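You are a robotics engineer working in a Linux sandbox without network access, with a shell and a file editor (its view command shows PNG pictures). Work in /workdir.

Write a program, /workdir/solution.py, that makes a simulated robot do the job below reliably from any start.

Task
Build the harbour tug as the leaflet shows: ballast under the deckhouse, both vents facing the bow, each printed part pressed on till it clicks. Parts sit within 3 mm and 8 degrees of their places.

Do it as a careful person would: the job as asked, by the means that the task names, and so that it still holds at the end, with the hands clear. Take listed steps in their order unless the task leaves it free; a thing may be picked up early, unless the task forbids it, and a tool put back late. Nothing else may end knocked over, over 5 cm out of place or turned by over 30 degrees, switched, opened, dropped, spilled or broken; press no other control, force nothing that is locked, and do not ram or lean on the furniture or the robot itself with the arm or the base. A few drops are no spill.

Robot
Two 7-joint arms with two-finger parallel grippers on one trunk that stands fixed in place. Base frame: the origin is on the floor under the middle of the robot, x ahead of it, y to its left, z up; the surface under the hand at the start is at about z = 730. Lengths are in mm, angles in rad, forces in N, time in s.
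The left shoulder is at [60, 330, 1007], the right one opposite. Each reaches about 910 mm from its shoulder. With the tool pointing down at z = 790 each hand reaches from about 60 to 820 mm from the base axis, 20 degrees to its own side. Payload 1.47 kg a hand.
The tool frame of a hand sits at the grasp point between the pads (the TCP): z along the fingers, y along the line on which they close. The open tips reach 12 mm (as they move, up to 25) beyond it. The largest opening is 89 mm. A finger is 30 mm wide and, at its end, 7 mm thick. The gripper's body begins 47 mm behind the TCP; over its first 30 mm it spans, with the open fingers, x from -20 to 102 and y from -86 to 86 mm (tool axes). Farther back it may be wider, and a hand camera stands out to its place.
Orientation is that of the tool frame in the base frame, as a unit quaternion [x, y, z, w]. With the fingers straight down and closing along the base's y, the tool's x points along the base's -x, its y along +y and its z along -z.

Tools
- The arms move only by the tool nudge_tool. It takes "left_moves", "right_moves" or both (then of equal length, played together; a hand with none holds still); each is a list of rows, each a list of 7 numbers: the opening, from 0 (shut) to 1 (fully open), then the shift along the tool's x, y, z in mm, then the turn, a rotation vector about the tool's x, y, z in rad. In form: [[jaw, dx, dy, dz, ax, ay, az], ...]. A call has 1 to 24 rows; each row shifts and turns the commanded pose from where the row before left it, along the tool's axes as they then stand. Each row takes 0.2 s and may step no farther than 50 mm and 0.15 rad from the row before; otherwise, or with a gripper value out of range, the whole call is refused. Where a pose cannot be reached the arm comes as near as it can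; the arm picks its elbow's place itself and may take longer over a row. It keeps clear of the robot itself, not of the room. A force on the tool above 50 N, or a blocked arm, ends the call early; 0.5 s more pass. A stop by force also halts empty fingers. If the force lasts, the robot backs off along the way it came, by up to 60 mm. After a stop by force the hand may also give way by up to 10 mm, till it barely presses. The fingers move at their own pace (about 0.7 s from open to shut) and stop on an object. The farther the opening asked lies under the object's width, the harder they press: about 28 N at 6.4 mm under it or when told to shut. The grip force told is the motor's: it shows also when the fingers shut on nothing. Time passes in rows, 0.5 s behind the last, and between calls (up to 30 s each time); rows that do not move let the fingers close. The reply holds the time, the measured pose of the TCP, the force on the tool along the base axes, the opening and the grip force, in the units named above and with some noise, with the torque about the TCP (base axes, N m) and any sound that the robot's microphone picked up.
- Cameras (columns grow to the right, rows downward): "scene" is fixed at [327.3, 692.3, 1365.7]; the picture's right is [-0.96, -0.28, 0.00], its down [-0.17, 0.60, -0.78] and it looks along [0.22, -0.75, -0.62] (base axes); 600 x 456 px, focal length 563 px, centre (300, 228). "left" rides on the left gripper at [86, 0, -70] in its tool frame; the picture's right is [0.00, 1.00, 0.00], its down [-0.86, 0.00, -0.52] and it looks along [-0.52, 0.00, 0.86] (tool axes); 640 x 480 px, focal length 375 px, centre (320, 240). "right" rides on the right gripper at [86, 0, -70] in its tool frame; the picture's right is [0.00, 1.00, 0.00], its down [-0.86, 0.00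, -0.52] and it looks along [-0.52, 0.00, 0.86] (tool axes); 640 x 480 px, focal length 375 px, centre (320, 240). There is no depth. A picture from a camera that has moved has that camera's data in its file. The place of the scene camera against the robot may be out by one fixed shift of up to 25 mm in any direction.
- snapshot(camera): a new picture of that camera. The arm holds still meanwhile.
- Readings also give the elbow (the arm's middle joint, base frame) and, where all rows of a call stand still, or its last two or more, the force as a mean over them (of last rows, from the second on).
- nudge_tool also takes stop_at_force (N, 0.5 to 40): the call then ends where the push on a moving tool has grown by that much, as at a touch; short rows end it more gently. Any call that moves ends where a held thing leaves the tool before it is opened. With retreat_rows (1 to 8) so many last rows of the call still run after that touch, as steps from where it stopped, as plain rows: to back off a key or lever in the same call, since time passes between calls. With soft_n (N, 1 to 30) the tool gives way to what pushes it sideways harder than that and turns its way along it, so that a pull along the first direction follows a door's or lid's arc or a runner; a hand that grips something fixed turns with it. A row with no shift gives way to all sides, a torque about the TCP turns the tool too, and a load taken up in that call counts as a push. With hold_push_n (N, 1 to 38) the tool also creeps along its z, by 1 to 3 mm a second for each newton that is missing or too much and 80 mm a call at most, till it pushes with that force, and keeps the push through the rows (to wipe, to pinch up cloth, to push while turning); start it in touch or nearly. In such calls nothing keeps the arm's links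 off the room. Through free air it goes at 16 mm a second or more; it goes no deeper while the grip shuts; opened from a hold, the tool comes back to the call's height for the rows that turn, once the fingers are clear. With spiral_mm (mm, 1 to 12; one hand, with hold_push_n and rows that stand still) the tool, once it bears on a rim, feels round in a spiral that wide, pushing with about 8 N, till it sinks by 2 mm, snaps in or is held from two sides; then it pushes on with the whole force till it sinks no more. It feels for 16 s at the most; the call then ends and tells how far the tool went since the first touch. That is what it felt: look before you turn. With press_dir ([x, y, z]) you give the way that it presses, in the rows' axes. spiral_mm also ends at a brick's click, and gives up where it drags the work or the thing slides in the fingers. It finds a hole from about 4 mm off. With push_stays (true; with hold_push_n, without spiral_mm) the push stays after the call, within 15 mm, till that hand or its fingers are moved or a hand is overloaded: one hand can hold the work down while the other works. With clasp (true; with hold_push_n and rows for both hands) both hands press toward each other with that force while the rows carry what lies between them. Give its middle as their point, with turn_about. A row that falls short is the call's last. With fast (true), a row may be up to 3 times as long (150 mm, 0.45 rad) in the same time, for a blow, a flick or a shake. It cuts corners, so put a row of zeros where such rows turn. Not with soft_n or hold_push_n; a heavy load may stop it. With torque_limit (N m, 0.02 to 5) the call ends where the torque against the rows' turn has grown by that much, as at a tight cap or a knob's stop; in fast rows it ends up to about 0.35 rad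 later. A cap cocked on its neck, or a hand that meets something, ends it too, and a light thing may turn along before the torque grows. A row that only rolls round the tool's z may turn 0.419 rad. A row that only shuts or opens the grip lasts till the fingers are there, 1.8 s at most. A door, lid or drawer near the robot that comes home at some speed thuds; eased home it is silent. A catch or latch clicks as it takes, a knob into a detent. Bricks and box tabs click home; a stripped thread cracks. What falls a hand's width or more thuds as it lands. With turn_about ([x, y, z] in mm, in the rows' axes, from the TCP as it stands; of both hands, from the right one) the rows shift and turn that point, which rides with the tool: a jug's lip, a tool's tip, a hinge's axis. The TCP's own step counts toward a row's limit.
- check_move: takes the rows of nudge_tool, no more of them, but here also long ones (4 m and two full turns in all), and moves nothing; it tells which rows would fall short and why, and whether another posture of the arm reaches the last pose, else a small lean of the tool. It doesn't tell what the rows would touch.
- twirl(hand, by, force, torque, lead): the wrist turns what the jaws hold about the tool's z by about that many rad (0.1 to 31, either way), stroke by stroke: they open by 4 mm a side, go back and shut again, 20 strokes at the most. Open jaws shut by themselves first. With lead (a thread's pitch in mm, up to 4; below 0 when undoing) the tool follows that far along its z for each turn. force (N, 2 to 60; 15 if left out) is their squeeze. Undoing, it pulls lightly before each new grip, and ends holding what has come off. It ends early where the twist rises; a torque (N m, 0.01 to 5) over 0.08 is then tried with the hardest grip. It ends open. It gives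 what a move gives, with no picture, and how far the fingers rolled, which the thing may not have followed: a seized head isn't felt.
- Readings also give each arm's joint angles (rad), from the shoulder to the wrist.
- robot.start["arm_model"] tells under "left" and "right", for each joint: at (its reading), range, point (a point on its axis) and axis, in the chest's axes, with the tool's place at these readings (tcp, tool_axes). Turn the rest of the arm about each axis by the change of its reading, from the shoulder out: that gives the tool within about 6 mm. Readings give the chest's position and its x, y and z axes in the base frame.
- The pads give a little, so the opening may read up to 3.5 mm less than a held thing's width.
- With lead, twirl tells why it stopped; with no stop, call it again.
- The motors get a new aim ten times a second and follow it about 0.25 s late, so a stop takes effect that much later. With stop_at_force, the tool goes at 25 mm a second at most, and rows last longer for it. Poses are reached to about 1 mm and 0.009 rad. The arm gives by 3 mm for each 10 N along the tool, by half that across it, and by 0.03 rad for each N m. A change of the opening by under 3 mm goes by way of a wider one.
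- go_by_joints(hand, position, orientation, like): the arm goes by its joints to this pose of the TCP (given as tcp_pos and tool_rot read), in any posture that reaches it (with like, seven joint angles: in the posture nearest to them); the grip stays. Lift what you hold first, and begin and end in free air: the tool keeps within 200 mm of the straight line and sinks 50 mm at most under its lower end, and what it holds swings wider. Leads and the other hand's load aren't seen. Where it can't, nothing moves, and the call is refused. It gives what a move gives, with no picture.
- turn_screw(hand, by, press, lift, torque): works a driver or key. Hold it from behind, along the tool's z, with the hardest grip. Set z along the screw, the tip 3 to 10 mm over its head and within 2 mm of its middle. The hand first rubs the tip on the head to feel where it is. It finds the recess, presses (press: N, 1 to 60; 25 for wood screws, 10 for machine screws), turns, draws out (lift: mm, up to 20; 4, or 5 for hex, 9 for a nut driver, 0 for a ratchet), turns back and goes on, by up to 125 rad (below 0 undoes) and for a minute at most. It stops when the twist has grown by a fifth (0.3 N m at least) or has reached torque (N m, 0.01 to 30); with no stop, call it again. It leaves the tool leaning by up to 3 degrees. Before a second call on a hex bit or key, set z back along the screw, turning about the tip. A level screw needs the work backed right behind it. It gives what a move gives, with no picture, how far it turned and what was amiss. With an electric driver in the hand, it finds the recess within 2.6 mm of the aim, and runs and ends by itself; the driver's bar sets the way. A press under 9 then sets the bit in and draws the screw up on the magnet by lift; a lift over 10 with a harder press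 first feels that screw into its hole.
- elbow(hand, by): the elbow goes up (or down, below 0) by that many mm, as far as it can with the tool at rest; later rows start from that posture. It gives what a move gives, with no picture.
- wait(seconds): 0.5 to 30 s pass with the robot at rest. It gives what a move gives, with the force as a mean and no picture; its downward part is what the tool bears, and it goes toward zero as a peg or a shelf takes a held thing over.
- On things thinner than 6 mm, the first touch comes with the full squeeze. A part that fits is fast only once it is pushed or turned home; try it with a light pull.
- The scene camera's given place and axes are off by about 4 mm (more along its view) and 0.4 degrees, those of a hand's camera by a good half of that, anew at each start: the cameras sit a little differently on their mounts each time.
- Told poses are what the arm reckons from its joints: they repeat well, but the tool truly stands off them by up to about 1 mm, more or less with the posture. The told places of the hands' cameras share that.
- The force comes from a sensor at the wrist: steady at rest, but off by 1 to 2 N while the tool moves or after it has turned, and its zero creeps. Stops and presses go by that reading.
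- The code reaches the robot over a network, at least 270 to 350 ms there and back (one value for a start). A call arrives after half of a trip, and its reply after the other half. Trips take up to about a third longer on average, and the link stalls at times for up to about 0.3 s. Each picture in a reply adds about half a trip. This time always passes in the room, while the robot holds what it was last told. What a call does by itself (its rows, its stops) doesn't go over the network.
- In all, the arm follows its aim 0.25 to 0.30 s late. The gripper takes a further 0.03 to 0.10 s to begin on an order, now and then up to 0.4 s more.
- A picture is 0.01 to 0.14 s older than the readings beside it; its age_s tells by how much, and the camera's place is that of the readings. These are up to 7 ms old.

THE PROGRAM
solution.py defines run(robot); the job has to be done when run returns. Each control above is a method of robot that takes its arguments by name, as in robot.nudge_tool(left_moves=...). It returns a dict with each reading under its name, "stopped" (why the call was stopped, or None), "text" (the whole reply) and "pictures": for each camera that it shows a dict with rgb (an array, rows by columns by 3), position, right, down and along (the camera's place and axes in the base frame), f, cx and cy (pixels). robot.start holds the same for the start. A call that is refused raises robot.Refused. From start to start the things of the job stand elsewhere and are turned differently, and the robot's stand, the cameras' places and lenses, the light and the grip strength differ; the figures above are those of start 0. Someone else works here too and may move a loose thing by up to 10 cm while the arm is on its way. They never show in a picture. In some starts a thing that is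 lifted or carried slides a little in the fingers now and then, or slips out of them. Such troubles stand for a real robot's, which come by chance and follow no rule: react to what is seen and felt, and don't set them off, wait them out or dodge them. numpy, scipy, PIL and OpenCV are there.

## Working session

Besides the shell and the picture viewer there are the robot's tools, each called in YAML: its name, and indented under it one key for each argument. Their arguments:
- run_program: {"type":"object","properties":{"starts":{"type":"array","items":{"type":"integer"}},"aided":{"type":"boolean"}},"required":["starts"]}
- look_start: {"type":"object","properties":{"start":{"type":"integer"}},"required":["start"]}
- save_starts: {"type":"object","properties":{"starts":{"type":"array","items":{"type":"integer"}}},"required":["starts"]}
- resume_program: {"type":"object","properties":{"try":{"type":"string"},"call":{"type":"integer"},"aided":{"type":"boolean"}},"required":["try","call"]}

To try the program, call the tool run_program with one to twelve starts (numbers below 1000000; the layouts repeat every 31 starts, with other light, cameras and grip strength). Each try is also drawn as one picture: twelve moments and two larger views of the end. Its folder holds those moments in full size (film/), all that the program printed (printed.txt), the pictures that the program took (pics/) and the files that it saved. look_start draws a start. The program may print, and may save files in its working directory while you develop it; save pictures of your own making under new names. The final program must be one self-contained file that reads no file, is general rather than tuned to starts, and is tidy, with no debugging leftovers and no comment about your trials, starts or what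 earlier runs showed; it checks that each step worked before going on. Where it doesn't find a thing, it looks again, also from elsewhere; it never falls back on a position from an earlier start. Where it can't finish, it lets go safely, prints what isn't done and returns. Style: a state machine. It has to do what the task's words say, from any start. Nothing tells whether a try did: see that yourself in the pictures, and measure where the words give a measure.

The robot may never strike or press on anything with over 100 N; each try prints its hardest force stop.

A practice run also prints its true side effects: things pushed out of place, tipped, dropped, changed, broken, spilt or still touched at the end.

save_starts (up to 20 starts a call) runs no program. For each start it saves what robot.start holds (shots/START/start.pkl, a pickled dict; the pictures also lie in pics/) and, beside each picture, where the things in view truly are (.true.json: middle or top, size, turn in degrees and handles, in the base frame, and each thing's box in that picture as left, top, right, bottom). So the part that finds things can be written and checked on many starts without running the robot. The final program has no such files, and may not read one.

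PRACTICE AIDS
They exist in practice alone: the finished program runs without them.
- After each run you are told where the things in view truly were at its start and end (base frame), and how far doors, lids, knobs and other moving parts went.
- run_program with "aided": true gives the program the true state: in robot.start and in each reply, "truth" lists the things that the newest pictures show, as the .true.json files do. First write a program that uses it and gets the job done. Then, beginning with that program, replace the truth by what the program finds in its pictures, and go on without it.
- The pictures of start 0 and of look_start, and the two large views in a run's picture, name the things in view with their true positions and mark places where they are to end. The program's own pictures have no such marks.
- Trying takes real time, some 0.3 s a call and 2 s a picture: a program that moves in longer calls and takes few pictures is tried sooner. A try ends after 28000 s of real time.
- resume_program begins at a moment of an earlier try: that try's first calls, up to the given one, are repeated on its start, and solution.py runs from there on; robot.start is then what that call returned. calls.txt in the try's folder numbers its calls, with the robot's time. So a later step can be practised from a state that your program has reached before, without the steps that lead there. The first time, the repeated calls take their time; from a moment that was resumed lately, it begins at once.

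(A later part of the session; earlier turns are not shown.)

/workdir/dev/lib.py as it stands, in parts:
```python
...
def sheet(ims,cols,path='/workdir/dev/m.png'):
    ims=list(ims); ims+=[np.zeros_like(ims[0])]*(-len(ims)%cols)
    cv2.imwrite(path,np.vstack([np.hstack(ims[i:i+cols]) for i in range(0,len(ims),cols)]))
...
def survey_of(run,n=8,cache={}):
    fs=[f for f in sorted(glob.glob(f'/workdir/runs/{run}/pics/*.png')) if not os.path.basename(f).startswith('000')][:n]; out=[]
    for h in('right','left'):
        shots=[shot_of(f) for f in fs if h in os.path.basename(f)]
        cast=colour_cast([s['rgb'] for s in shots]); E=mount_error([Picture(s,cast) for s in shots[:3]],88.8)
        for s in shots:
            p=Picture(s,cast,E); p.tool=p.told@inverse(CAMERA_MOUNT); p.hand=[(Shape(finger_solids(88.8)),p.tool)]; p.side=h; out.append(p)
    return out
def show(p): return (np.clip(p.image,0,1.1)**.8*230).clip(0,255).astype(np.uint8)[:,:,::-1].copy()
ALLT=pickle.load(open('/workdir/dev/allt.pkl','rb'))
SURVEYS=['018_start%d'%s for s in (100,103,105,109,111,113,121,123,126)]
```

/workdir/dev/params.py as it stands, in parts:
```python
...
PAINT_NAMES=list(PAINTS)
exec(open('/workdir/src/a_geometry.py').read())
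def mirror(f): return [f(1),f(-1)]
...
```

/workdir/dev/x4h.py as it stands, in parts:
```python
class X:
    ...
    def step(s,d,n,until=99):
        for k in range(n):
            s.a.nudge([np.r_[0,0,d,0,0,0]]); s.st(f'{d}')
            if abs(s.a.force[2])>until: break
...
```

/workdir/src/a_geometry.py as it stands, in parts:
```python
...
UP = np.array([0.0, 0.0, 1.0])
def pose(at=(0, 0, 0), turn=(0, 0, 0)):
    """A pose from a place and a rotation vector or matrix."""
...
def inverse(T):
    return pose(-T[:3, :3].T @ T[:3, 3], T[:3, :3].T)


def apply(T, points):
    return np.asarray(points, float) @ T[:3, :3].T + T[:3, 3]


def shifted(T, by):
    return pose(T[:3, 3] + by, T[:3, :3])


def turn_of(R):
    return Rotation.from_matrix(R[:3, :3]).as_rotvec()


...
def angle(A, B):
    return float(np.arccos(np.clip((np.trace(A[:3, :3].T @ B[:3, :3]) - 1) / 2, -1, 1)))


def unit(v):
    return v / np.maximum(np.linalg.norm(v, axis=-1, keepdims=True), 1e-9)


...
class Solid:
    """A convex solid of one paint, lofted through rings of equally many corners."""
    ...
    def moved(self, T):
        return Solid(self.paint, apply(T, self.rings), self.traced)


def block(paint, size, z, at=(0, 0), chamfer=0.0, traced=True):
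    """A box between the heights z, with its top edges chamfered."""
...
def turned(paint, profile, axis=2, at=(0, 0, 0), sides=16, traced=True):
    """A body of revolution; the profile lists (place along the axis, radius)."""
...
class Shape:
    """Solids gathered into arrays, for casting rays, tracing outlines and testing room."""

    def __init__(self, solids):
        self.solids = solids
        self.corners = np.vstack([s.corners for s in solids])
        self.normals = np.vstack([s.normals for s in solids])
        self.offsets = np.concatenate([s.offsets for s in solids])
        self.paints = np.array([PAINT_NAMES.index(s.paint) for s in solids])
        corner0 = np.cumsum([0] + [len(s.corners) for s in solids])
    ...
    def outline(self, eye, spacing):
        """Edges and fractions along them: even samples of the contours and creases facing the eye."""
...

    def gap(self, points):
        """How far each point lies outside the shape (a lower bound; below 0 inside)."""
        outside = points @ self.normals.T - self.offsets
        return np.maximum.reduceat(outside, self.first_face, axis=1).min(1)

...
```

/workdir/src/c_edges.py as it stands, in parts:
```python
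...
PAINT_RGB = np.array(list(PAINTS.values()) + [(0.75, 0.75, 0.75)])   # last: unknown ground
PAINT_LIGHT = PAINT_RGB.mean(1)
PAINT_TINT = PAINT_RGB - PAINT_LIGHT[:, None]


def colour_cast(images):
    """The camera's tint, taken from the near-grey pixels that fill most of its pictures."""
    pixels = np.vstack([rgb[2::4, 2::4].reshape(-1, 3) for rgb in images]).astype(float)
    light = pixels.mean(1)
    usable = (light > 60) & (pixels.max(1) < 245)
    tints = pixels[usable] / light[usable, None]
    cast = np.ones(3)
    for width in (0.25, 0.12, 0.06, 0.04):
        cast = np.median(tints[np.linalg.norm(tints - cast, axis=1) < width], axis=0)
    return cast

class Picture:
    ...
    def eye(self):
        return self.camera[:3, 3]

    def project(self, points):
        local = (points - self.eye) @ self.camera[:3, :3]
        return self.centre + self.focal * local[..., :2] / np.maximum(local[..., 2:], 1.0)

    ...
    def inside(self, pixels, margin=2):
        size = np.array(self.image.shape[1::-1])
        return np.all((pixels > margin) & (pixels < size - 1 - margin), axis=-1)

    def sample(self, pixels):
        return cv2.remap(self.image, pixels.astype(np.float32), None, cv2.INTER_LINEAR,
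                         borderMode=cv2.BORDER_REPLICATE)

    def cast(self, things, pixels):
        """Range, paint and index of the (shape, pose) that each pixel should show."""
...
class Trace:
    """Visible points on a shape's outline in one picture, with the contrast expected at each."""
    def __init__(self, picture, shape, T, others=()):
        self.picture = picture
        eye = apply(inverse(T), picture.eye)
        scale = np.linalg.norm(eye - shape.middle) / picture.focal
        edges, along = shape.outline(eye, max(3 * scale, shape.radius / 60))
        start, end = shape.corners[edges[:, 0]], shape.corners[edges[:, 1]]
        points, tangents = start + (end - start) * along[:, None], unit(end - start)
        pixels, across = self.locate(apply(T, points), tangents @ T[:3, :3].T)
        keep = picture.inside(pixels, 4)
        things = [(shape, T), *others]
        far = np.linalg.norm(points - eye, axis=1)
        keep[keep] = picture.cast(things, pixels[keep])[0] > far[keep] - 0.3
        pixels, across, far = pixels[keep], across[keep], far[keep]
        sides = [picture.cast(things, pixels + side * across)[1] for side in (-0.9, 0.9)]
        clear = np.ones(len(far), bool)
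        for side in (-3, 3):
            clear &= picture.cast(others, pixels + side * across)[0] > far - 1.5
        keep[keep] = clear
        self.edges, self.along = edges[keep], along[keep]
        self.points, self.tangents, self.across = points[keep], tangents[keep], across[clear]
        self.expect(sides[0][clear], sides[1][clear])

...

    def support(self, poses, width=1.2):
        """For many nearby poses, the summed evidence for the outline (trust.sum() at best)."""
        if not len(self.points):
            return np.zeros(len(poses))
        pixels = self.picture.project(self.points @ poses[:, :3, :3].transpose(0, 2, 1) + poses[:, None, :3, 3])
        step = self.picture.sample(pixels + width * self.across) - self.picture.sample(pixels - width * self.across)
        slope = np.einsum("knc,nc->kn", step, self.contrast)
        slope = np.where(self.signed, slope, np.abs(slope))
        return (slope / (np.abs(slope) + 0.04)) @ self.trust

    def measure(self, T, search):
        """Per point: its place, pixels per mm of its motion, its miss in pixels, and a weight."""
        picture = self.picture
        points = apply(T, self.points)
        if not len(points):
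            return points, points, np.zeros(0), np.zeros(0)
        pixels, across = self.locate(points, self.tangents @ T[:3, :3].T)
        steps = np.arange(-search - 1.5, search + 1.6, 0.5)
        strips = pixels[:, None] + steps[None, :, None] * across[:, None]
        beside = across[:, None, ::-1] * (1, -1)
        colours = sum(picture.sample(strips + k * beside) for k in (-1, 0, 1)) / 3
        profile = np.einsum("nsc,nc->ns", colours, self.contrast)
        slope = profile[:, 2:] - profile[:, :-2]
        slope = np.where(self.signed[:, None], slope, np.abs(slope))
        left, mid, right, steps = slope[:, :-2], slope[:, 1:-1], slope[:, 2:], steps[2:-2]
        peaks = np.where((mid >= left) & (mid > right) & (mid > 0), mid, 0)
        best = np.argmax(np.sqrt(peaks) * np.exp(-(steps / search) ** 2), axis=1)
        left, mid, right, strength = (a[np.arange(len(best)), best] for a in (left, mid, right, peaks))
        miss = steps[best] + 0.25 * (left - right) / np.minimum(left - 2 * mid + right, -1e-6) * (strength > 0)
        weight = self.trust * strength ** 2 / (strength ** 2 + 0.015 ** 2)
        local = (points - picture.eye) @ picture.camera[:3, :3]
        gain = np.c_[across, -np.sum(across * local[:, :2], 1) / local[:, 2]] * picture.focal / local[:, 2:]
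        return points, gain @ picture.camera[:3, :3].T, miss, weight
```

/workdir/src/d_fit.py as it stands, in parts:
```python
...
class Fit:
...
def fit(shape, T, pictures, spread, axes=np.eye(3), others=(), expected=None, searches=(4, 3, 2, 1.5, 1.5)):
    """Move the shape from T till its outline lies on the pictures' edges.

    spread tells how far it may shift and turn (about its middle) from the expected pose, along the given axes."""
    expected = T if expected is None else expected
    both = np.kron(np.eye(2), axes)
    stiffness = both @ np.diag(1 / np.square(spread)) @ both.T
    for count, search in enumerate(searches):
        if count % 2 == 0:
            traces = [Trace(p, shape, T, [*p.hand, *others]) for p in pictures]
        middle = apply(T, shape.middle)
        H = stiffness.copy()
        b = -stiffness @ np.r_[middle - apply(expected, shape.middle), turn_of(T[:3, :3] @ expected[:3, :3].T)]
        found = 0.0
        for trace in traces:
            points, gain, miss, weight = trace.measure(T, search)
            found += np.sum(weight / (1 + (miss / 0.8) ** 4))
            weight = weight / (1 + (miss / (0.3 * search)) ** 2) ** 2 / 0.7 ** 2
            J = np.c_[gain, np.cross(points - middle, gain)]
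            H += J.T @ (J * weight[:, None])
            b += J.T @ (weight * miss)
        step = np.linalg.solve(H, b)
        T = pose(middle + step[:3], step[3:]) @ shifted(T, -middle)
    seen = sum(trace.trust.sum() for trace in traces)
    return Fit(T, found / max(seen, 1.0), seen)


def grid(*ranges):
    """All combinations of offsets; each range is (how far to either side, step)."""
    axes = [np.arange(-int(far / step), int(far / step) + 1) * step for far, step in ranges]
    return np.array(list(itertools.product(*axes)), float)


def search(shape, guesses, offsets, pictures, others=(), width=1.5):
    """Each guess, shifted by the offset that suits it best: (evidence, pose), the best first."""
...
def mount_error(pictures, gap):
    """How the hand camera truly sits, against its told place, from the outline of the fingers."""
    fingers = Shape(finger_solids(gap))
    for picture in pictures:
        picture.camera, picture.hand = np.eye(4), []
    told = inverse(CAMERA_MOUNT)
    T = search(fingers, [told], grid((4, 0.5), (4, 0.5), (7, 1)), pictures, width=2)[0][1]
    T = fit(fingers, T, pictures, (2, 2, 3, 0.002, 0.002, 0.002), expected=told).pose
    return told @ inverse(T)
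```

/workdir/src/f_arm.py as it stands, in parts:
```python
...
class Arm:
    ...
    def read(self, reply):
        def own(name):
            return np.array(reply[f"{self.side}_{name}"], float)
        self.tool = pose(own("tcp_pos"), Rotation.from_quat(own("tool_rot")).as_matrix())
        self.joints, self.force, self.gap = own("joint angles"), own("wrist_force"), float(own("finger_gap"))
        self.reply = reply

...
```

View /workdir/dev/m.png

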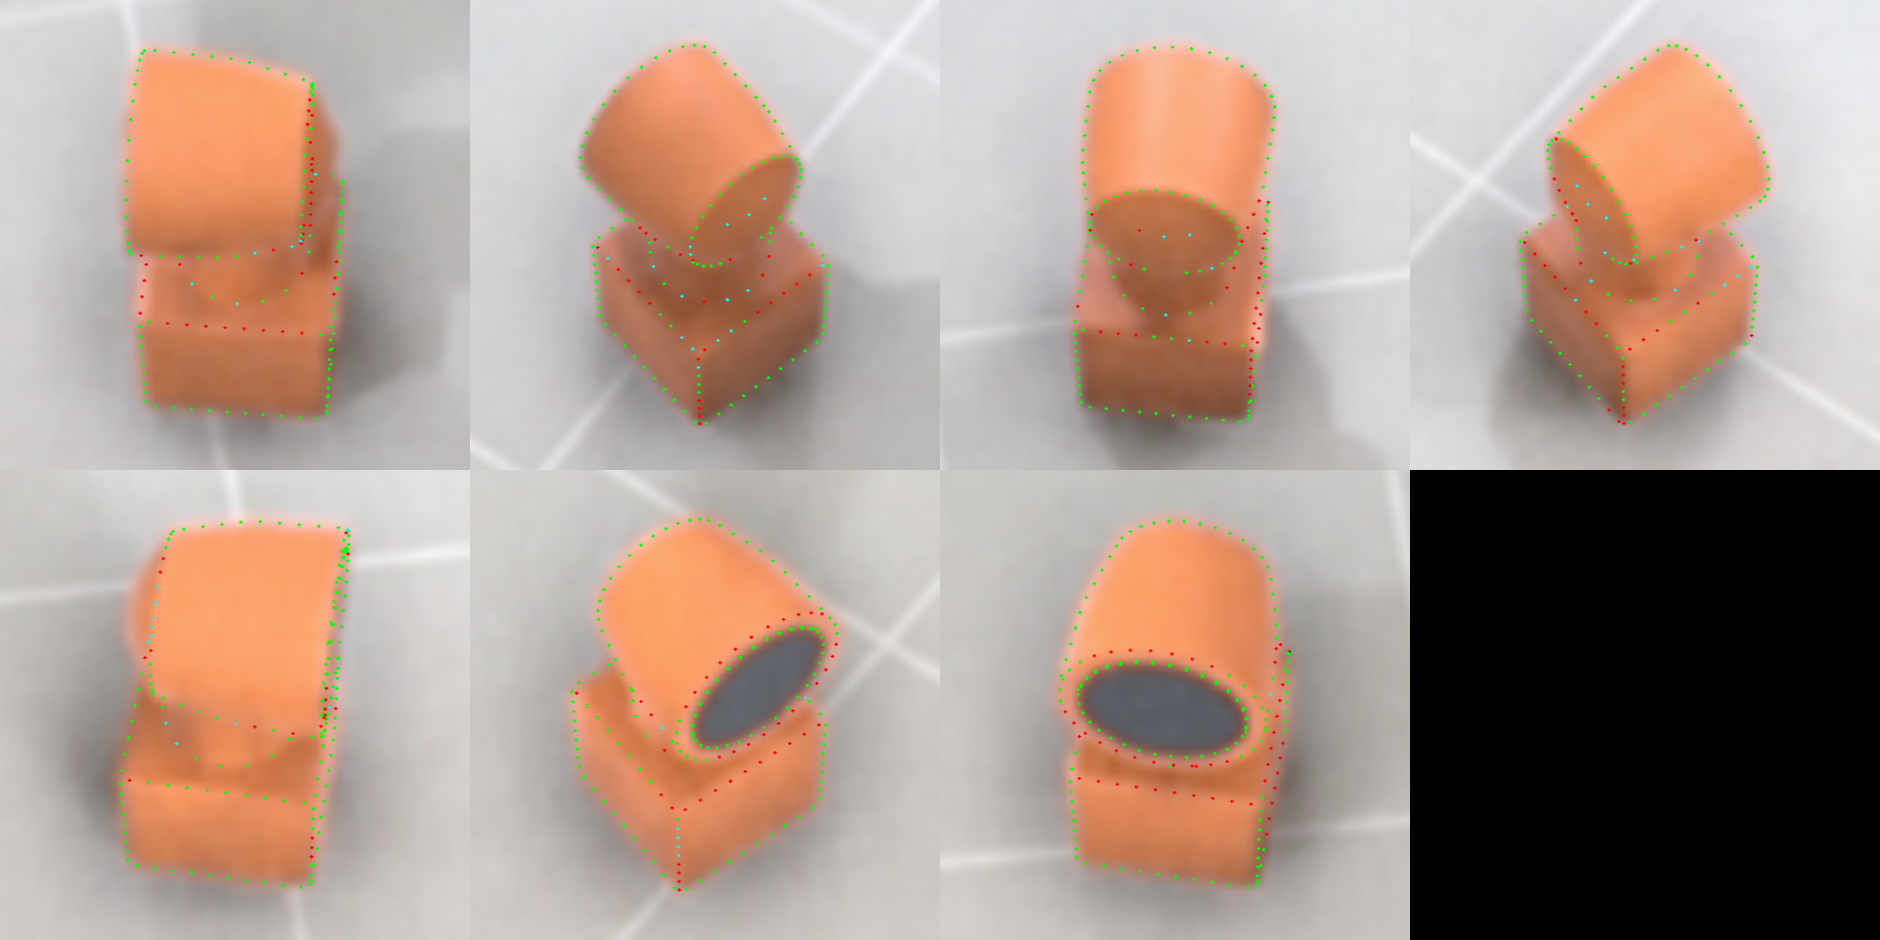

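```bash
cd /workdir; cp -r src src_old; python - <<'E'
import re
s=open('src/a_geometry.py').read()
s=s[:s.index('    def gap(self, points):')].rstrip()+'\n\n\n'
s=s.replace('"""Solids gathered into arrays, for casting rays, tracing outlines and testing room."""','"""Solids gathered into arrays, for casting rays and tracing outlines."""')
s=s.replace('''def turn_of(R):''','''def spun(T, about, turn):
    """T, turned round a point by a rotation vector in the base frame."""
    return pose(about, turn) @ shifted(T, -np.asarray(about))


def turn_of(R):''')
open('src/a_geometry.py','w').write(s)
E
cat > src/b_models.py <<'E'
# ----------------------------------------------------------------------------
# The kit. A part's frame is at the middle of its foot, with x toward the bow
# once it is mounted.
# ----------------------------------------------------------------------------

PAINTS = {
    "white": (0.9, 0.9, 0.89), "peg": (0.69, 0.72, 0.78), "grey": (0.43, 0.45, 0.49),
    "black": (0.18, 0.19, 0.2), "glass": (0.22, 0.26, 0.3), "hand": (0.15, 0.15, 0.15),
    "yellow": (0.65, 0.51, 0.19), "orange": (0.81, 0.4, 0.23), "red": (0.72, 0.3, 0.28),
    "green": (0.19, 0.31, 0.25), "sage": (0.45, 0.52, 0.51), "blue": (0.19, 0.26, 0.39),
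    "rope": (0.66, 0.6, 0.47), "deck": (0.53, 0.47, 0.39), "wood": (0.43, 0.34, 0.25),
    "print": (0.9, 0.9, 0.9), "ground": (0.75, 0.75, 0.75),
}
PAINT_NAMES = list(PAINTS)
SIDES = (1, -1)
X, Y = 0, 1
TABLE = 730.0
DECK = 42.5


@dataclass
class Grip:
    """Two opposite faces that the pads may close on."""
    axis: int
    width: float
    across: float           # half the faces' level extent
    heights: tuple
    middle: float = 0.0
    floor: float = -np.inf  # the part is wider below this height


@dataclass(eq=False)
class Kind:
    name: str
    solids: list
    marks: tuple            # the paints that give it away
    folds: int              # in how many ways it may be turned about z and look the same
    grips: tuple = ()

    def __post_init__(self):
        self.shape = Shape(self.solids)
        self.turns = np.array([pose(turn=UP * 2 * np.pi * k / self.folds) for k in range(self.folds)])


def hull_solids(outlined):
    """The hull on its stand. Its pegs are known exactly, its outline only roughly."""
    half = [(-147.5, 18.9, 48), (-141.5, 29.7, 48), (-131.5, 38, 48), (-119.5, 43.6, 48), (-101.5, 46.3, 48),
            (58.5, 46.4, 48), (78.5, 43.7, 49), (98.5, 36.6, 50.5), (118.5, 25.2, 52), (133.5, 14, 54.5)]
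    rail = np.array([(-150, 0, 48), *half, (146, 0, 55), *[(x, -y, z) for x, y, z in half[::-1]]])
    outer = rail[:, :2]
    inward = unit(np.roll(outer, -1, 0) - outer)[:, ::-1] * (1, -1)
    mitre = inward + np.roll(inward, 1, 0)
    inner = outer + 3.6 * mitre / np.sum(mitre * inward, 1)[:, None]

    def slab(paint, ring, z):
        return Solid(paint, [np.c_[ring, np.full(len(ring), h)] for h in z], traced=False)

    def post(k):
        return [(*outer[k], DECK - 5), rail[k], (*inner[k], rail[k, 2]), (*inner[k], DECK - 5)]

    return [block("wood", (323, 119.5), (0, 17.5), traced=outlined),
            slab("black", outer, (17, DECK - 0.1)), slab("deck", inner, (DECK - 0.1, DECK)),
            *[Solid("black", [post(k - 1), post(k)], outlined) for k in range(len(rail))],
            *[block("peg", size, (DECK, DECK + 5), (x, 0), 1) for x, size in (
                (-126.5, (8, 20)), (-95.6, (7, 24)), (-61.7, (14, 26)), (101.7, (10, 16)))],
            *[block("peg", (83.8, 7.1), (DECK, DECK + 7), (20, s * 16.05), 1) for s in SIDES],
            *[block("peg", (16.5, 25), (DECK, DECK + 7), (20 + s * 33.65, 0), 1) for s in SIDES]]


HULL = Kind("hull", hull_solids(outlined=True), ("deck", "wood"), 1)
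LEAFLET = Kind("leaflet", [solid.moved(pose((-25, 0, 0), (0, 0.53, 0))) for solid in (
    block("wood", (0.2, 144), (25.5, 76.5), (-0.1, 0)),
    *[block("print", (6, 420), (z, z + 12), (3, 122), traced=False) for z in range(0, 300, 12)])], ("wood",), 1)
BALLAST = Kind("ballast", [block("yellow", (49.7, 23.8), (0.6, 17.6))], ("yellow",), 2,
               (Grip(Y, 24, 24, (1, 17)), Grip(X, 50, 11, (1, 17))))
DECKHOUSE = Kind("deckhouse", [
    block("white", (109.8, 51.9), (0.4, 25.9)), block("sage", (107.7, 49.8), (25.9, 26)),
    block("peg", (24, 28), (26, 32), (32, 0), 1),
    *[block("peg", (5.7, 5.7), (26, 33.9), (-9, s * 16), 1) for s in SIDES],
    *[turned("peg", [(26, 4), (32.9, 4), (33.9, 3)], at=(-41, s * 14, 0)) for s in SIDES]], ("sage", "peg"), 1,
    (Grip(Y, 52, 54, (1, 25)), Grip(X, 24, 13, (26, 31.5), middle=32, floor=26)))
WINCH = Kind("winch", [
    block("green", (23.6, 37.4), (0.4, 9.6)), turned("rope", [(-12, 6.8), (12, 6.8)], Y, (0, 0, 19)),
    *[turned("green", [(s * 12, 9.9), (s * 15, 9.9)], Y, (0, 0, 19)) for s in SIDES]], ("green",), 2,
    (Grip(Y, 30, 7, (12, 26), floor=9.6), Grip(Y, 37.6, 11, (1, 9)), Grip(X, 23.8, 18, (1, 9))))
RAFT = Kind("raft", [
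    block("grey", (15.2, 29.4), (0, 9.2)),
    turned("orange", [(-19, 4.8), (-16.4, 7.9), (16.4, 7.9), (19, 4.8)], Y, (0, 0, 15.7)),
    *[turned("white", [(s * 7.85, 8.1), (s * 10.15, 8.1)], Y, (0, 0, 15.7)) for s in SIDES]], ("orange",), 2,
    (Grip(X, 16, 14, (1, 17)), Grip(Y, 38, 3, (12.7, 18.7))))
BOLLARD = Kind("bollard", [
    block("black", (13.7, 33.4), (0.2, 9.3)), block("black", (4.5, 31.6), (15.2, 19.2)),
    *[turned("black", [(9.3, 3.9), (23.6, 3.9)], at=(0, s * 10, 0)) for s in SIDES],
    *[turned("black", [(23.6, 5.1), (25.5, 5.1)], at=(0, s * 10, 0)) for s in SIDES]], ("black",), 2,
    (Grip(Y, 34, 6.5, (1, 9)), Grip(X, 14, 16, (1, 9))))
WINDLASS = Kind("windlass", [
    block("blue", (17.7, 25.6), (0.5, 9.5)), turned("grey", [(-7, 4.35), (7, 4.35)], Y, (0, 0, 16)),
    *[turned("blue", [(s * 7, 6.9), (s * 10, 6.9)], Y, (0, 0, 16)) for s in SIDES]], ("blue",), 2,
    (Grip(Y, 20, 5, (11, 21), floor=9.5), Grip(Y, 26, 8, (1, 9)), Grip(X, 18, 12, (1, 9))))
FUNNEL = Kind("funnel", [
    turned("yellow", [(0.8, 8.35), (31.7, 8.35)]), turned("red", [(23.6, 8.45), (27.6, 8.45)]),
    turned("black", [(31.7, 8.6), (39.8, 8.6)])], ("yellow",), 16, (Grip(Y, 17, 0, (1, 39)),))
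VENT = Kind("vent", [
    block("orange", (12.5, 12.5), (0.3, 11.5)), turned("orange", [(11.5, 4.45), (21, 4.45)]),
    turned("orange", [(-4.2, 5), (0.5, 6.15), (6.45, 6.4)], X, (0, 0, 22)),
    turned("black", [(6.45, 5.2), (6.55, 5.2)], X, (0, 0, 22))], ("orange",), 1,
    (Grip(Y, 13, 6, (1, 11)), Grip(X, 13, 6, (1, 11))))
WHEELHOUSE = Kind("wheelhouse", [
    block("white", (35.7, 39.7), (0.7, 23.8)), block("peg", (21.8, 25.8), (23.8, 29), chamfer=1),
    *[block("glass", (8, 39.9), (11.5, 20.6), (k * 11, 0)) for k in (-1, 0, 1)],
    *[block("glass", (35.9, 9), (11.5, 20.6), (0, k * 12)) for k in (-1, 0, 1)]], ("peg", "glass"), 2,
    (Grip(Y, 40, 17, (1, 23)), Grip(X, 36, 19, (1, 23))))
ROOF = Kind("roof", [
    block("red", (41.3, 45.2), (0.6, 9.2)), turned("peg", [(9.2, 3), (16.8, 3), (17.8, 2)])], ("red",), 2,
    (Grip(Y, 46, 20, (1, 9)), Grip(X, 42, 22, (1, 9))))
MAST = Kind("mast", [
    turned("white", [(0.2, 7.5), (16, 7.5), (17.6, 1.8)]), turned("white", [(17.6, 1.8), (54, 1.8)]),
    *[turned("yellow", [(z, 3.9), (z + 5.2, 2.7)]) for z in (29.2, 38.2, 47.1)]], ("yellow",), 16,
    (Grip(Y, 15, 0, (1, 16)),))


@dataclass(eq=False)
class Step:
    kind: Kind
    at: tuple               # in the hull's frame, from the deck up
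    peg: float              # how far the part slides onto its peg or into its well

    def __post_init__(self):
        self.place = pose(np.add(self.at, UP * DECK))
        self.printed = self.kind is not BALLAST
        self.stacked = self.at[2] > 0


STEPS = [Step(BALLAST, (20, 0, 0), 7), Step(DECKHOUSE, (20, 0, 0), 7), Step(WINCH, (-61.7, 0, 0), 5),
         Step(RAFT, (-126.5, 0, 0), 5), Step(BOLLARD, (-95.6, 0, 0), 5), Step(WINDLASS, (101.7, 0, 0), 5),
         *[Step(FUNNEL, (-21, s * 14, 26), 8) for s in SIDES], *[Step(VENT, (11, s * 16, 26), 8) for s in SIDES],
         Step(WHEELHOUSE, (52, 0, 26), 6), Step(ROOF, (52, 0, 50), 5), Step(MAST, (52, 0, 59), 9)]


# ----------------------------------------------------------------------------
# The gripper, in the tool's frame
# ----------------------------------------------------------------------------

FULL_GAP = 88.8
CAMERA_MOUNT = pose((85.7, 0, -70.5), Rotation.from_matrix(
    [[0, -0.8557, -0.5174], [1, 0, 0], [0, -0.5174, 0.8557]]).as_matrix())


def fingertip(gap):
    """How far the fingertips reach beyond the TCP."""
    return np.sqrt(55 ** 2 - (gap / 2 - 8.94) ** 2) - 30.04


def finger_solids(gap):
    tip, g = fingertip(gap), gap / 2

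    def plate(y, half, z, corner):
        ring = [(half, z[0]), (half, z[1] - corner), (half - 0.3 * corner, z[1] - 0.3 * corner), (half - corner, z[1])]
        ring += [(-x, h) for x, h in ring[::-1]]
        return Solid("hand", [[(x, side, h) for x, h in ring] for side in y])

    return [solid for s in SIDES for solid in (
        plate((s * g, s * (g + 1.5)), 14.6, (tip - 38, tip - 1.25), 2.5),
        plate((s * (g + 1.5), s * (g + 6.85)), 15.9, (tip - 36, tip - 0.8), 2.5),
        plate((s * (g + 1.5), s * (g + 13.8)), 7.9, (tip - 46, tip - 9.8), 2.8),
        block("hand", (33, 18), (tip - 80, tip - 38), (0, s * (g + 10.5)), traced=False),
        block("hand", (30, 30), (tip - 80, tip - 45), (0, s * (g + 27)), traced=False))]


E
sed -i '/^FULL_GAP = 88.8$/,+2d' src/f_arm.py
sed -i 's/^PAINT_RGB = .*/PAINT_RGB = np.array(list(PAINTS.values()))/' src/c_edges.py
cat > dev/t6.py <<'E'
from lib import *
KIND={'hull':HULL,'block':BALLAST,'deckhouse':DECKHOUSE,'winch':WINCH,'bollard':BOLLARD,'raft':RAFT,'windlass':WINDLASS,'funnel':FUNNEL,'vent':VENT,'wheelhouse':WHEELHOUSE,'roof':ROOF,'mast':MAST}
for run in SURVEYS[::2]+SURVEYS[7:8]:
    ps=survey_of(run); L=int(run[9:])%31
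    things=[(t['name'].split()[-1],pose((*t['centre'][:2],730),(0,0,np.radians(t['yaw'])))) for t in ALLT[L] if t['name'].split()[-1] in KIND]
    sc=[]
    for k,T in things:
        sh=KIND[k].shape; vis=[p for p in ps if p.inside(p.project(apply(T,sh.middle)),15)]
        f=fit(sh,T,vis,(3,3,1,.002,.002,.05),others=[(KIND[a].shape,B) for a,B in things if B is not T]); sc.append(f'{k[:5]} {f.score:.2f}/{np.linalg.norm(f.pose[:2,3]-T[:2,3]):.1f}')
    print(run,' '.join(sc))
E
cd dev; python t6.py; sed -i 's/(2, 2, 3, 0.002, 0.002, 0.002)/(2, 2, 4, 0.004, 0.004, 0.004)/' ../src/d_fit.py; python t6.py
```

```text
018_start100 hull 0.55/1.1 block 0.63/0.2 deckh 0.83/0.8 winch 0.74/0.3 bolla 0.74/0.7 raft 0.67/1.1 windl 0.73/0.8 funne 0.82/0.8 funne 0.66/0.7 vent 0.85/1.1 vent 0.82/1.0 wheel 0.85/1.3 roof 0.74/1.0 mast 0.81/0.8
018_start105 hull 0.50/0.4 block 0.90/1.5 deckh 0.78/1.2 winch 0.75/0.5 bolla 0.72/0.7 raft 0.75/0.7 windl 0.84/1.2 funne 0.73/0.7 funne 0.81/0.3 vent 0.77/0.6 vent 0.72/0.9 wheel 0.71/1.2 roof 0.81/0.6 mast 0.73/0.6
018_start111 hull 0.54/0.7 block 0.69/1.2 deckh 0.81/0.5 winch 0.77/0.5 bolla 0.82/1.2 raft 0.80/0.7 windl 0.74/0.3 funne 0.75/0.1 funne 0.66/0.3 vent 0.75/0.8 vent 0.80/0.4 wheel 0.71/0.4 roof 0.76/0.3 mast 0.71/0.3
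018_start121 hull 0.54/0.2 block 0.58/0.5 deckh 0.73/0.8 winch 0.67/0.8 bolla 0.70/0.0 raft 0.68/0.9 windl 0.77/0.3 funne 0.83/0.4 funne 0.84/0.5 vent 0.70/1.4 vent 0.84/0.3 wheel 0.82/1.2 roof 0.86/0.7 mast 0.75/0.8
018_start126 hull 0.64/0.6 block 0.82/0.8 deckh 0.78/0.5 winch 0.76/1.1 bolla 0.84/0.8 raft 0.76/0.6 windl 0.80/0.4 funne 0.78/0.7 funne 0.69/0.4 vent 0.85/0.7 vent 0.82/0.2 wheel 0.85/0.6 roof 0.84/0.2 mast 0.73/0.4
018_start123 hull 0.35/0.4 block 0.60/0.8 deckh 0.46/0.2 winch 0.78/1.1 bolla 0.77/0.7 raft 0.41/0.3 windl 0.51/1.1 funne 0.67/1.9 funne 0.48/0.3 vent 0.61/0.1 vent 0.30/0.5 wheel 0.48/1.2 roof 0.72/0.9 mast 0.56/1.3
018_start100 hull 0.55/1.0 block 0.65/0.5 deckh 0.84/0.9 winch 0.79/0.5 bolla 0.77/1.0 raft 0.66/1.0 windl 0.75/0.9 funne 0.84/1.0 funne 0.69/0.9 vent 0.82/1.2 vent 0.84/1.1 wheel 0.85/1.5 roof 0.77/1.2 mast 0.81/1.1
018_start105 hull 0.51/0.2 block 0.90/1.4 deckh 0.80/0.7 winch 0.79/0.3 bolla 0.78/0.5 raft 0.78/0.3 windl 0.86/0.9 funne 0.72/0.6 funne 0.82/0.2 vent 0.77/0.6 vent 0.73/0.7 wheel 0.72/1.0 roof 0.88/0.6 mast 0.74/0.5
018_start111 hull 0.55/0.5 block 0.70/1.0 deckh 0.81/0.1 winch 0.77/0.2 bolla 0.81/0.7 raft 0.79/0.5 windl 0.74/0.6 funne 0.76/0.5 funne 0.66/0.4 vent 0.76/0.4 vent 0.80/0.2 wheel 0.70/0.6 roof 0.77/0.2 mast 0.71/0.5
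018_start121 hull 0.54/0.2 block 0.59/0.5 deckh 0.73/0.7 winch 0.67/0.7 bolla 0.72/0.0 raft 0.69/0.7 windl 0.77/0.4 funne 0.83/0.5 funne 0.83/0.6 vent 0.71/1.2 vent 0.84/0.2 wheel 0.82/1.3 roof 0.85/0.7 mast 0.76/0.8
018_start126 hull 0.64/0.7 block 0.83/0.7 deckh 0.78/0.3 winch 0.76/0.9 bolla 0.84/0.8 raft 0.76/0.6 windl 0.79/0.6 funne 0.76/0.9 funne 0.69/0.5 vent 0.83/0.5 vent 0.81/0.4 wheel 0.85/0.7 roof 0.83/0.4 mast 0.74/0.4
018_start123 hull 0.35/0.6 block 0.59/0.7 deckh 0.45/0.2 winch 0.79/1.1 bolla 0.78/0.8 raft 0.41/0.3 windl 0.51/1.1 funne 0.68/1.9 funne 0.48/0.3 vent 0.61/0.2 vent 0.29/0.4 wheel 0.47/1.2 roof 0.73/1.0 mast 0.56/1.3
```

```bash
cd /workdir/dev; cat >> lib.py <<'E'
KIND={'hull':HULL,'block':BALLAST,'deckhouse':DECKHOUSE,'winch':WINCH,'bollard':BOLLARD,'raft':RAFT,'windlass':WINDLASS,'funnel':FUNNEL,'vent':VENT,'wheelhouse':WHEELHOUSE,'roof':ROOF,'mast':MAST}
def truth_of(L): return [(KIND[t['name'].split()[-1]],pose((*t['centre'][:2],730),(0,0,np.radians(t['yaw'])))) for t in ALLT[L%31] if t['name'].split()[-1] in KIND]
np.set_printoptions(suppress=True,linewidth=200,precision=2)
def draw(p,things,im=None):
    im=show(p) if im is None else im
    for sh,T in things:
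        tr=Trace(p,sh,T,p.hand)
        for q in p.project(apply(T,tr.points)): cv2.circle(im,tuple((q*8).astype(int)),4,(0,255,0),-1,cv2.LINE_AA,3)
    return im
E
cat > t7.py <<'E'
from lib import *
ps=survey_of('018_start123'); th=[(k.shape,T) for k,T in truth_of(123)]
sheet([cv2.resize(draw(p,th),None,fx=1.5,fy=1.5,interpolation=cv2.INTER_CUBIC) for p in ps[:4]],2)
E
python t7.py; grep -n . ../runs/018_start123/calls.txt | cut -c1-220 | head -12
```

```text
1:1 3.9 s go_by_joints
2:2 8.9 s go_by_joints
3:3 9.2 s snapshot
4:4 11.3 s go_by_joints
5:5 11.6 s snapshot
6:6 14.3 s go_by_joints
7:7 14.6 s snapshot
8:8 17.7 s go_by_joints
9:9 18.0 s snapshot
10:10 20.3 s go_by_joints
11:11 22.1 s go_by_joints
12:12 22.3 s snapshot
```

View /workdir/dev/m.png

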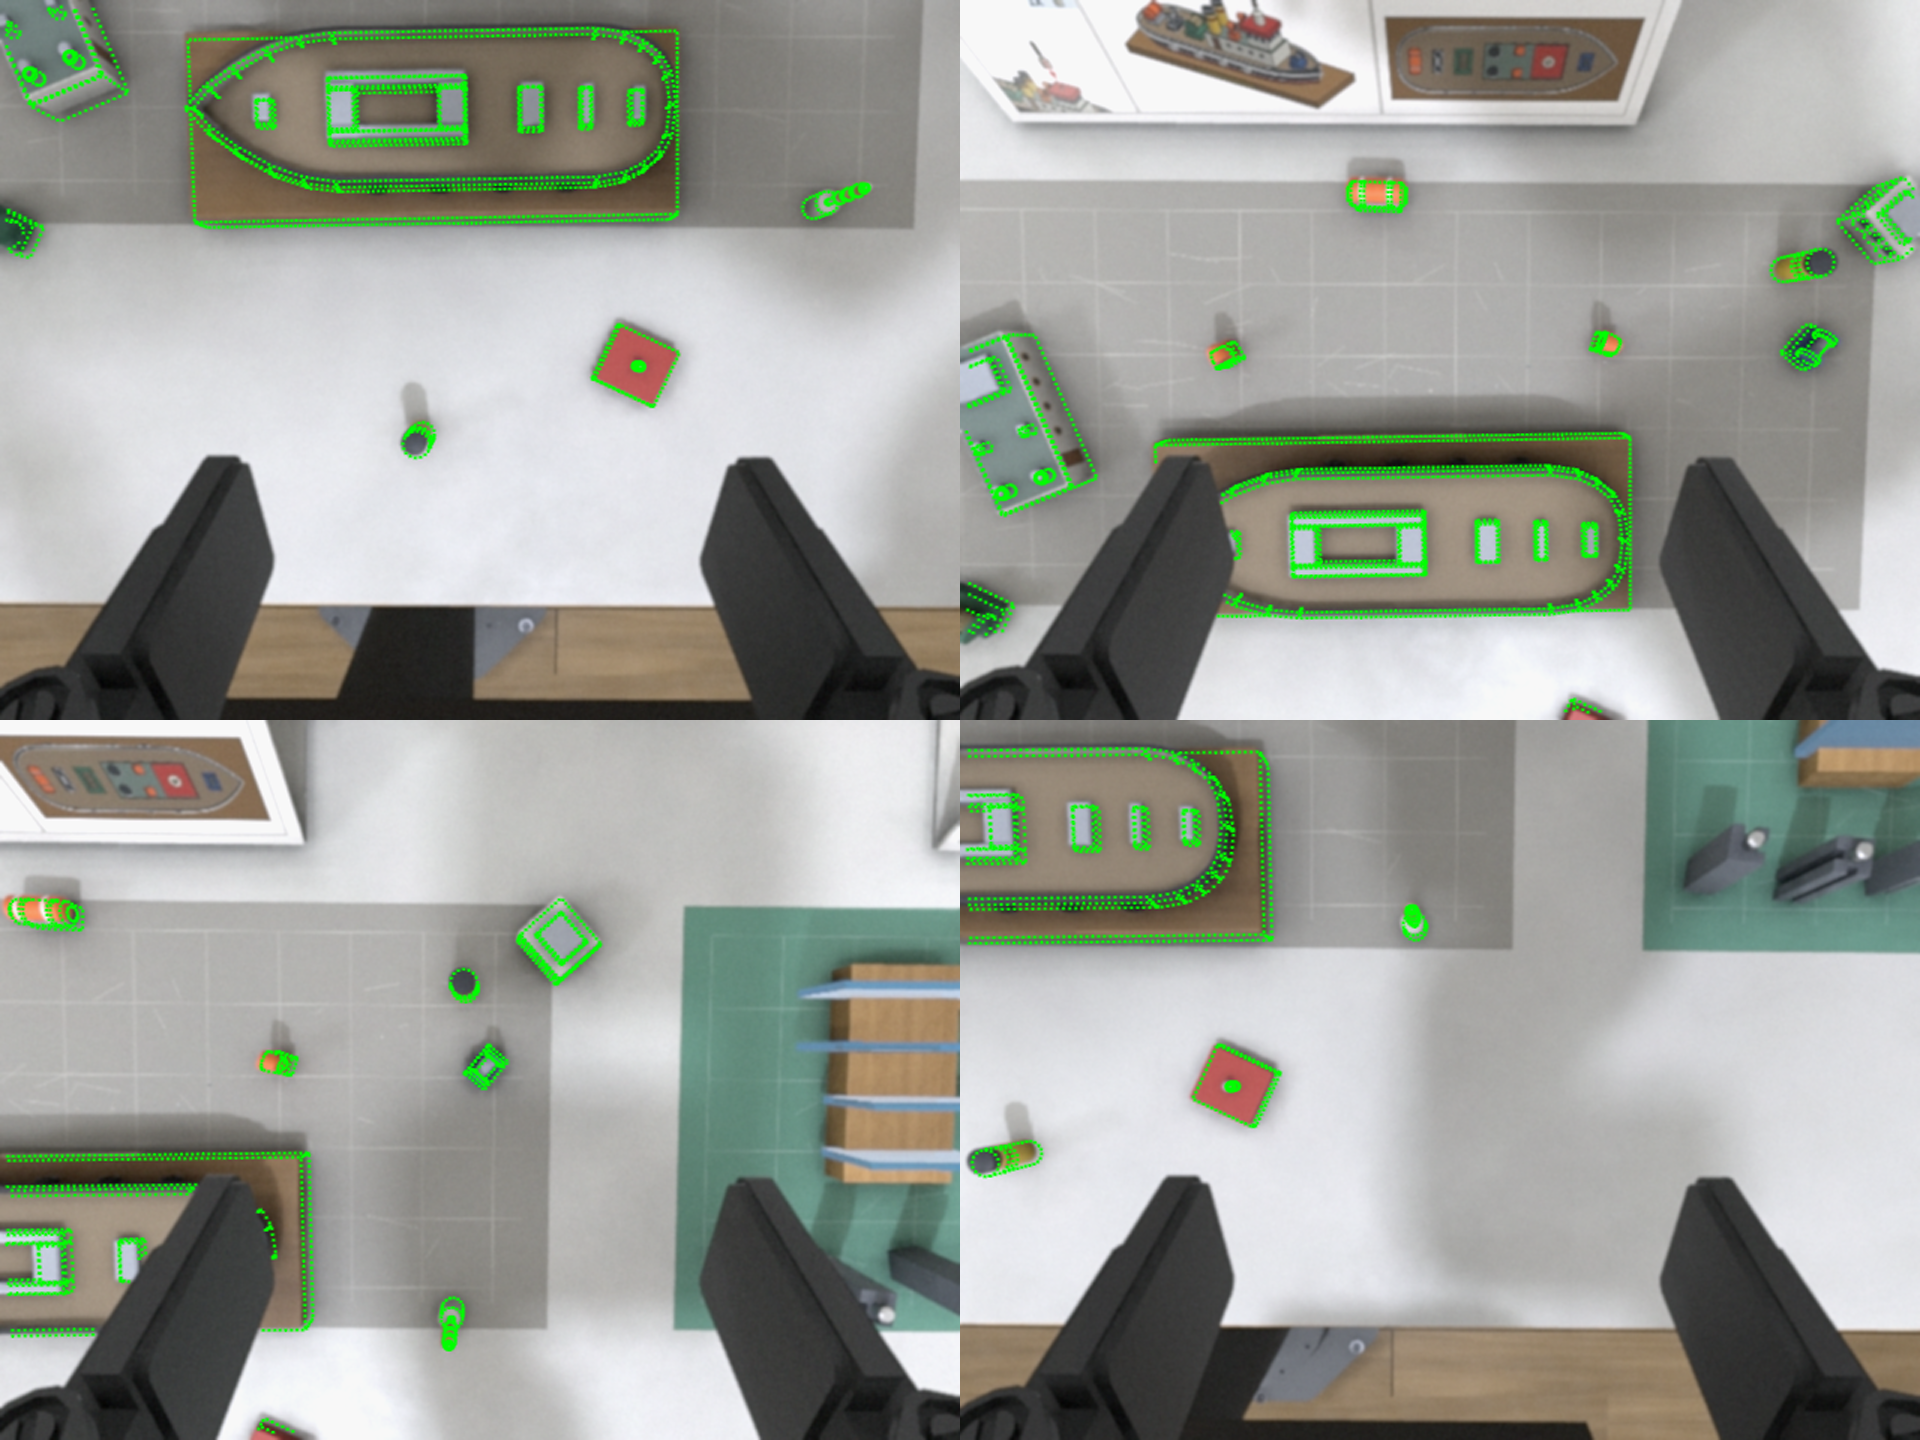

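```bash
cd /workdir; python - <<'E'
s=open('src/c_edges.py').read()
s=s.replace('''PAINT_TINT = PAINT_RGB - PAINT_LIGHT[:, None]
''','''PAINT_TINT = PAINT_RGB - PAINT_LIGHT[:, None]


def likeness(colours, paint):
    """How much the colours look like the paint (an index, or one for each), from 0 to 1."""
    light = colours.mean(-1) + 0.01
    tint = (colours - light[..., None] + 0.01) / light[..., None]
    wanted = (PAINT_TINT / PAINT_LIGHT[:, None]).astype(np.float32)[paint]
    strength = np.linalg.norm(wanted, axis=-1) + 1e-6
    share = np.clip(np.sum(tint * wanted, -1) / strength ** 2, 0.7, 1.15)
    miss = np.linalg.norm(tint - share[..., None] * wanted, axis=-1) / (0.03 + 0.13 * strength + 0.006 / light)
    return np.exp(-0.5 * miss ** 2 - 0.5 * (np.log(light / PAINT_LIGHT[paint]) / 0.8) ** 4)
''')
s=s.replace('''        scale = np.linalg.norm(eye - shape.middle) / picture.focal
        edges, along = shape.outline(eye, max(3 * scale, shape.radius / 60))''','''        self.scale = np.linalg.norm(eye - shape.middle) / picture.focal
        edges, along = shape.outline(eye, max(3 * self.scale, shape.radius / 60))''')
a=s.index('    def support('); b=s.index('    def measure(')
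s=s[:a]+'''    def support(self, poses, slack):
        """For many nearby poses, the summed evidence for the outline within slack mm (trust.sum() at best)."""
        if not len(self.points):
            return np.zeros(len(poses))
        stride = 1 + len(self.points) // 150
        points, across, contrast, signed, trust = (
            a[::stride] for a in (self.points, self.across, self.contrast, self.signed, self.trust))
        pixels = self.picture.project(points @ poses[:, :3, :3].transpose(0, 2, 1) + poses[:, None, :3, 3])
        aside = across * max(1.3, slack / self.scale)
        slope = np.einsum("knc,nc->kn", self.picture.sample(pixels + aside) - self.picture.sample(pixels - aside), contrast)
        slope = np.where(signed, slope, np.abs(slope))
        return (slope / (np.abs(slope) + 0.04)) @ trust * stride

'''+s[b:]
open('src/c_edges.py','w').write(s)

s=open('src/d_fit.py').read()
s=s.replace("        T = pose(middle + step[:3], step[3:]) @ shifted(T, -middle)","        T = shifted(spun(T, middle, step[3:]), step[:3])")
s=s[:s.index('def grid(')]+'''def search(shape, guesses, pictures, reach, step, axes=np.eye(3), others=()):
    """Try each guess on a grid of shifts and turns as far as reach. Gives each one's best pose, the best first."""
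    steps = np.repeat([step, step / shape.radius], 3)
    ranges = [np.linspace(-far, far, 2 * round(far / size) + 1) * (far > size / 2) for far, size in zip(reach, steps)]
    grid = np.array(list(itertools.product(*ranges)))
    turns = Rotation.from_rotvec(grid[:, 3:] @ axes.T).as_matrix()
    results = []
    for T in guesses:
        middle = apply(T, shape.middle)
        poses = np.tile(T, (len(grid), 1, 1))
        poses[:, :3, :3] = turns @ T[:3, :3]
        poses[:, :3, 3] = middle + grid[:, :3] @ axes.T + turns @ (T[:3, 3] - middle)
        traces = [Trace(p, shape, T, [*p.hand, *others]) for p in pictures]
        evidence = sum(t.support(poses, 0.6 * step) for t in traces) / (10 + sum(t.trust.sum() for t in traces))
        results.append((evidence.max(), poses[evidence.argmax()]))
    return [T for _, T in sorted(results, key=lambda result: -result[0])]


def colour_match(shape, T, picture, others):
    """How well the picture shows the shape's paints where they should be."""
    corners = picture.project(apply(T, shape.corners))
    pixels = np.stack(np.meshgrid(*np.linspace(corners.min(0), corners.max(0), 30).T), -1).reshape(-1, 2)
    pixels = pixels[picture.inside(pixels)]
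    _, paint, owner = picture.cast([(shape, T), *picture.hand, *others], pixels)
    pixels, paint = pixels[owner == 0], paint[owner == 0]
    if not len(paint):
        return 0.0
    weight = np.bincount(paint)[paint] ** -0.5
    return float(np.average(likeness(picture.sample(pixels[None])[0], paint), weights=weight))


def judge(shape, T, pictures, others):
    """A pose's score by edges and colours, with some slack for each picture's own errors."""
    fits = [fit(shape, T, [p], (1.5, 1.5, 1.5, 0.003, 0.003, 0.003), others=others, searches=(3, 1.5)) for p in pictures]
    seen = sum(f.seen for f in fits)
    score = sum(f.seen * f.score * colour_match(shape, f.pose, p, others) for f, p in zip(fits, pictures))
    return Fit(T, score / (seen + 5), seen)


def settle(shape, guesses, pictures, reach, spread, axes=np.eye(3), others=(), keep=3):
    """The best pose near any of the guesses: searched coarsely, searched finely, fitted and judged."""
    coarse, fine = max(shape.radius / 12, 1.5), max(shape.radius / 50, 0.8)
    within = np.minimum(reach, np.repeat([coarse, coarse / shape.radius], 3))
    poses = search(shape, guesses, pictures, reach, coarse, axes, others)[:2 * keep]
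    poses = search(shape, poses, pictures, within, fine, axes, others)[:keep]
    poses = [fit(shape, T, pictures, spread, axes, others).pose for T in poses]
    return max((judge(shape, T, pictures, others) for T in poses), key=lambda f: f.score)


def mount_error(pictures, gap):
    """How the hand camera truly sits, against its told place, from the outline of the fingers."""
    fingers = Shape(finger_solids(gap))
    for picture in pictures:
        picture.camera, picture.hand = np.eye(4), []
    told = inverse(CAMERA_MOUNT)
    T = search(fingers, [told], pictures, (4.5, 4.5, 8, 0, 0, 0), 0.7)[0]
    T = fit(fingers, T, pictures, (2, 2, 4, 0.004, 0.004, 0.004), expected=told).pose
    return told @ inverse(T)


# ----------------------------------------------------------------------------
# Finding things on the bench
# ----------------------------------------------------------------------------

CORNER, CELL = np.array([200.0, -750.0]), 2.0
CELLS = CORNER + CELL * np.indices((450, 750)).transpose(1, 2, 0)       # the bench in plan
STANDING = (3, 3, 0.7, 0.003, 0.003, 0.15)      # spreads of a fit
LYING = (3, 3, 3, 0.15, 0.15, 0.15)


def plan_view(picture, values, height):
    """A map over the picture, laid onto the level plane at that height; and where the picture covers it."""
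    pixels = picture.project(np.dstack([CELLS, np.full(CELLS.shape[:2], height)])).astype(np.float32)
    covered = picture.inside(pixels)
    return cv2.remap(values.astype(np.float32), pixels, None, cv2.INTER_LINEAR) * covered, covered


def tell_tale(kind, picture, others):
    """How much each pixel looks like the kind's marks, unless a known thing explains that."""
    image = cv2.GaussianBlur(picture.image, (0, 0), 0.8)
    marks = np.max([likeness(image, PAINT_NAMES.index(mark)) for mark in kind.marks], axis=0)
    marks = np.maximum(marks - likeness(image, PAINT_NAMES.index("ground")), 0)
    lit = np.argwhere(marks[::3, ::3] > 0.1)
    paint = picture.cast([*picture.hand, *others], 3.0 * lit[:, ::-1])[1]
    alike = np.max([likeness(PAINT_RGB, PAINT_NAMES.index(mark)) for mark in kind.marks], axis=0) > 0.15
    alike[[PAINT_NAMES.index("hand"), PAINT_NAMES.index("print"), -1]] = True, True, False
    explained = np.zeros(marks.shape, np.uint8)
    explained[tuple(3 * lit[alike[paint]].T)] = 1
    return marks * (cv2.dilate(explained, np.ones((11, 11))) == 0)


def sightings(kind, pictures, maps, height):
    """Places at that height where the kind's marks gather, the strongest first."""
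    views = [plan_view(p, m, height) for p, m in zip(pictures, maps)]
    glow = sum(v for v, _ in views) / np.maximum(sum(c for _, c in views), 1)
    glow = cv2.GaussianBlur(glow, (0, 0), 0.35 * marked_radius(kind) / CELL)
    peaks = (glow == cv2.dilate(glow, np.ones((9, 9)))) & (glow > max(0.015, 0.1 * glow.max()))
    return [np.r_[at, height] for at in CELLS[peaks][np.argsort(-glow[peaks])]]


def marked_radius(kind):
    return Shape([s for s in kind.solids if s.paint in kind.marks]).radius


def attitudes(kind, ups):
    """Distinct poses on the table at the origin, with one of the given directions of the part pointing up."""
    poses = []
    for up, yaw in itertools.product(ups, np.arange(12) * np.pi / 6):
        tip = Rotation.align_vectors([UP], [up])[0].as_matrix()
        T = pose(turn=UP * yaw) @ pose(turn=tip)
        if all(angle(T @ S, other) > 0.3 for other in poses for S in kind.turns):
            poses.append(shifted(T, UP * (TABLE - apply(T, kind.shape.corners)[:, 2].min())))
    return poses


E
sed -i 's/^//' src/d_fit.py
```

```text
  File "<stdin>", line 38
    s=s[:s.index('def grid(')]+'''def search(shape, guesses, pictures, reach, step, axes=np.eye(3), others=()):
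                               ^
SyntaxError: unterminated triple-quoted string literal (detected at line 152)
```

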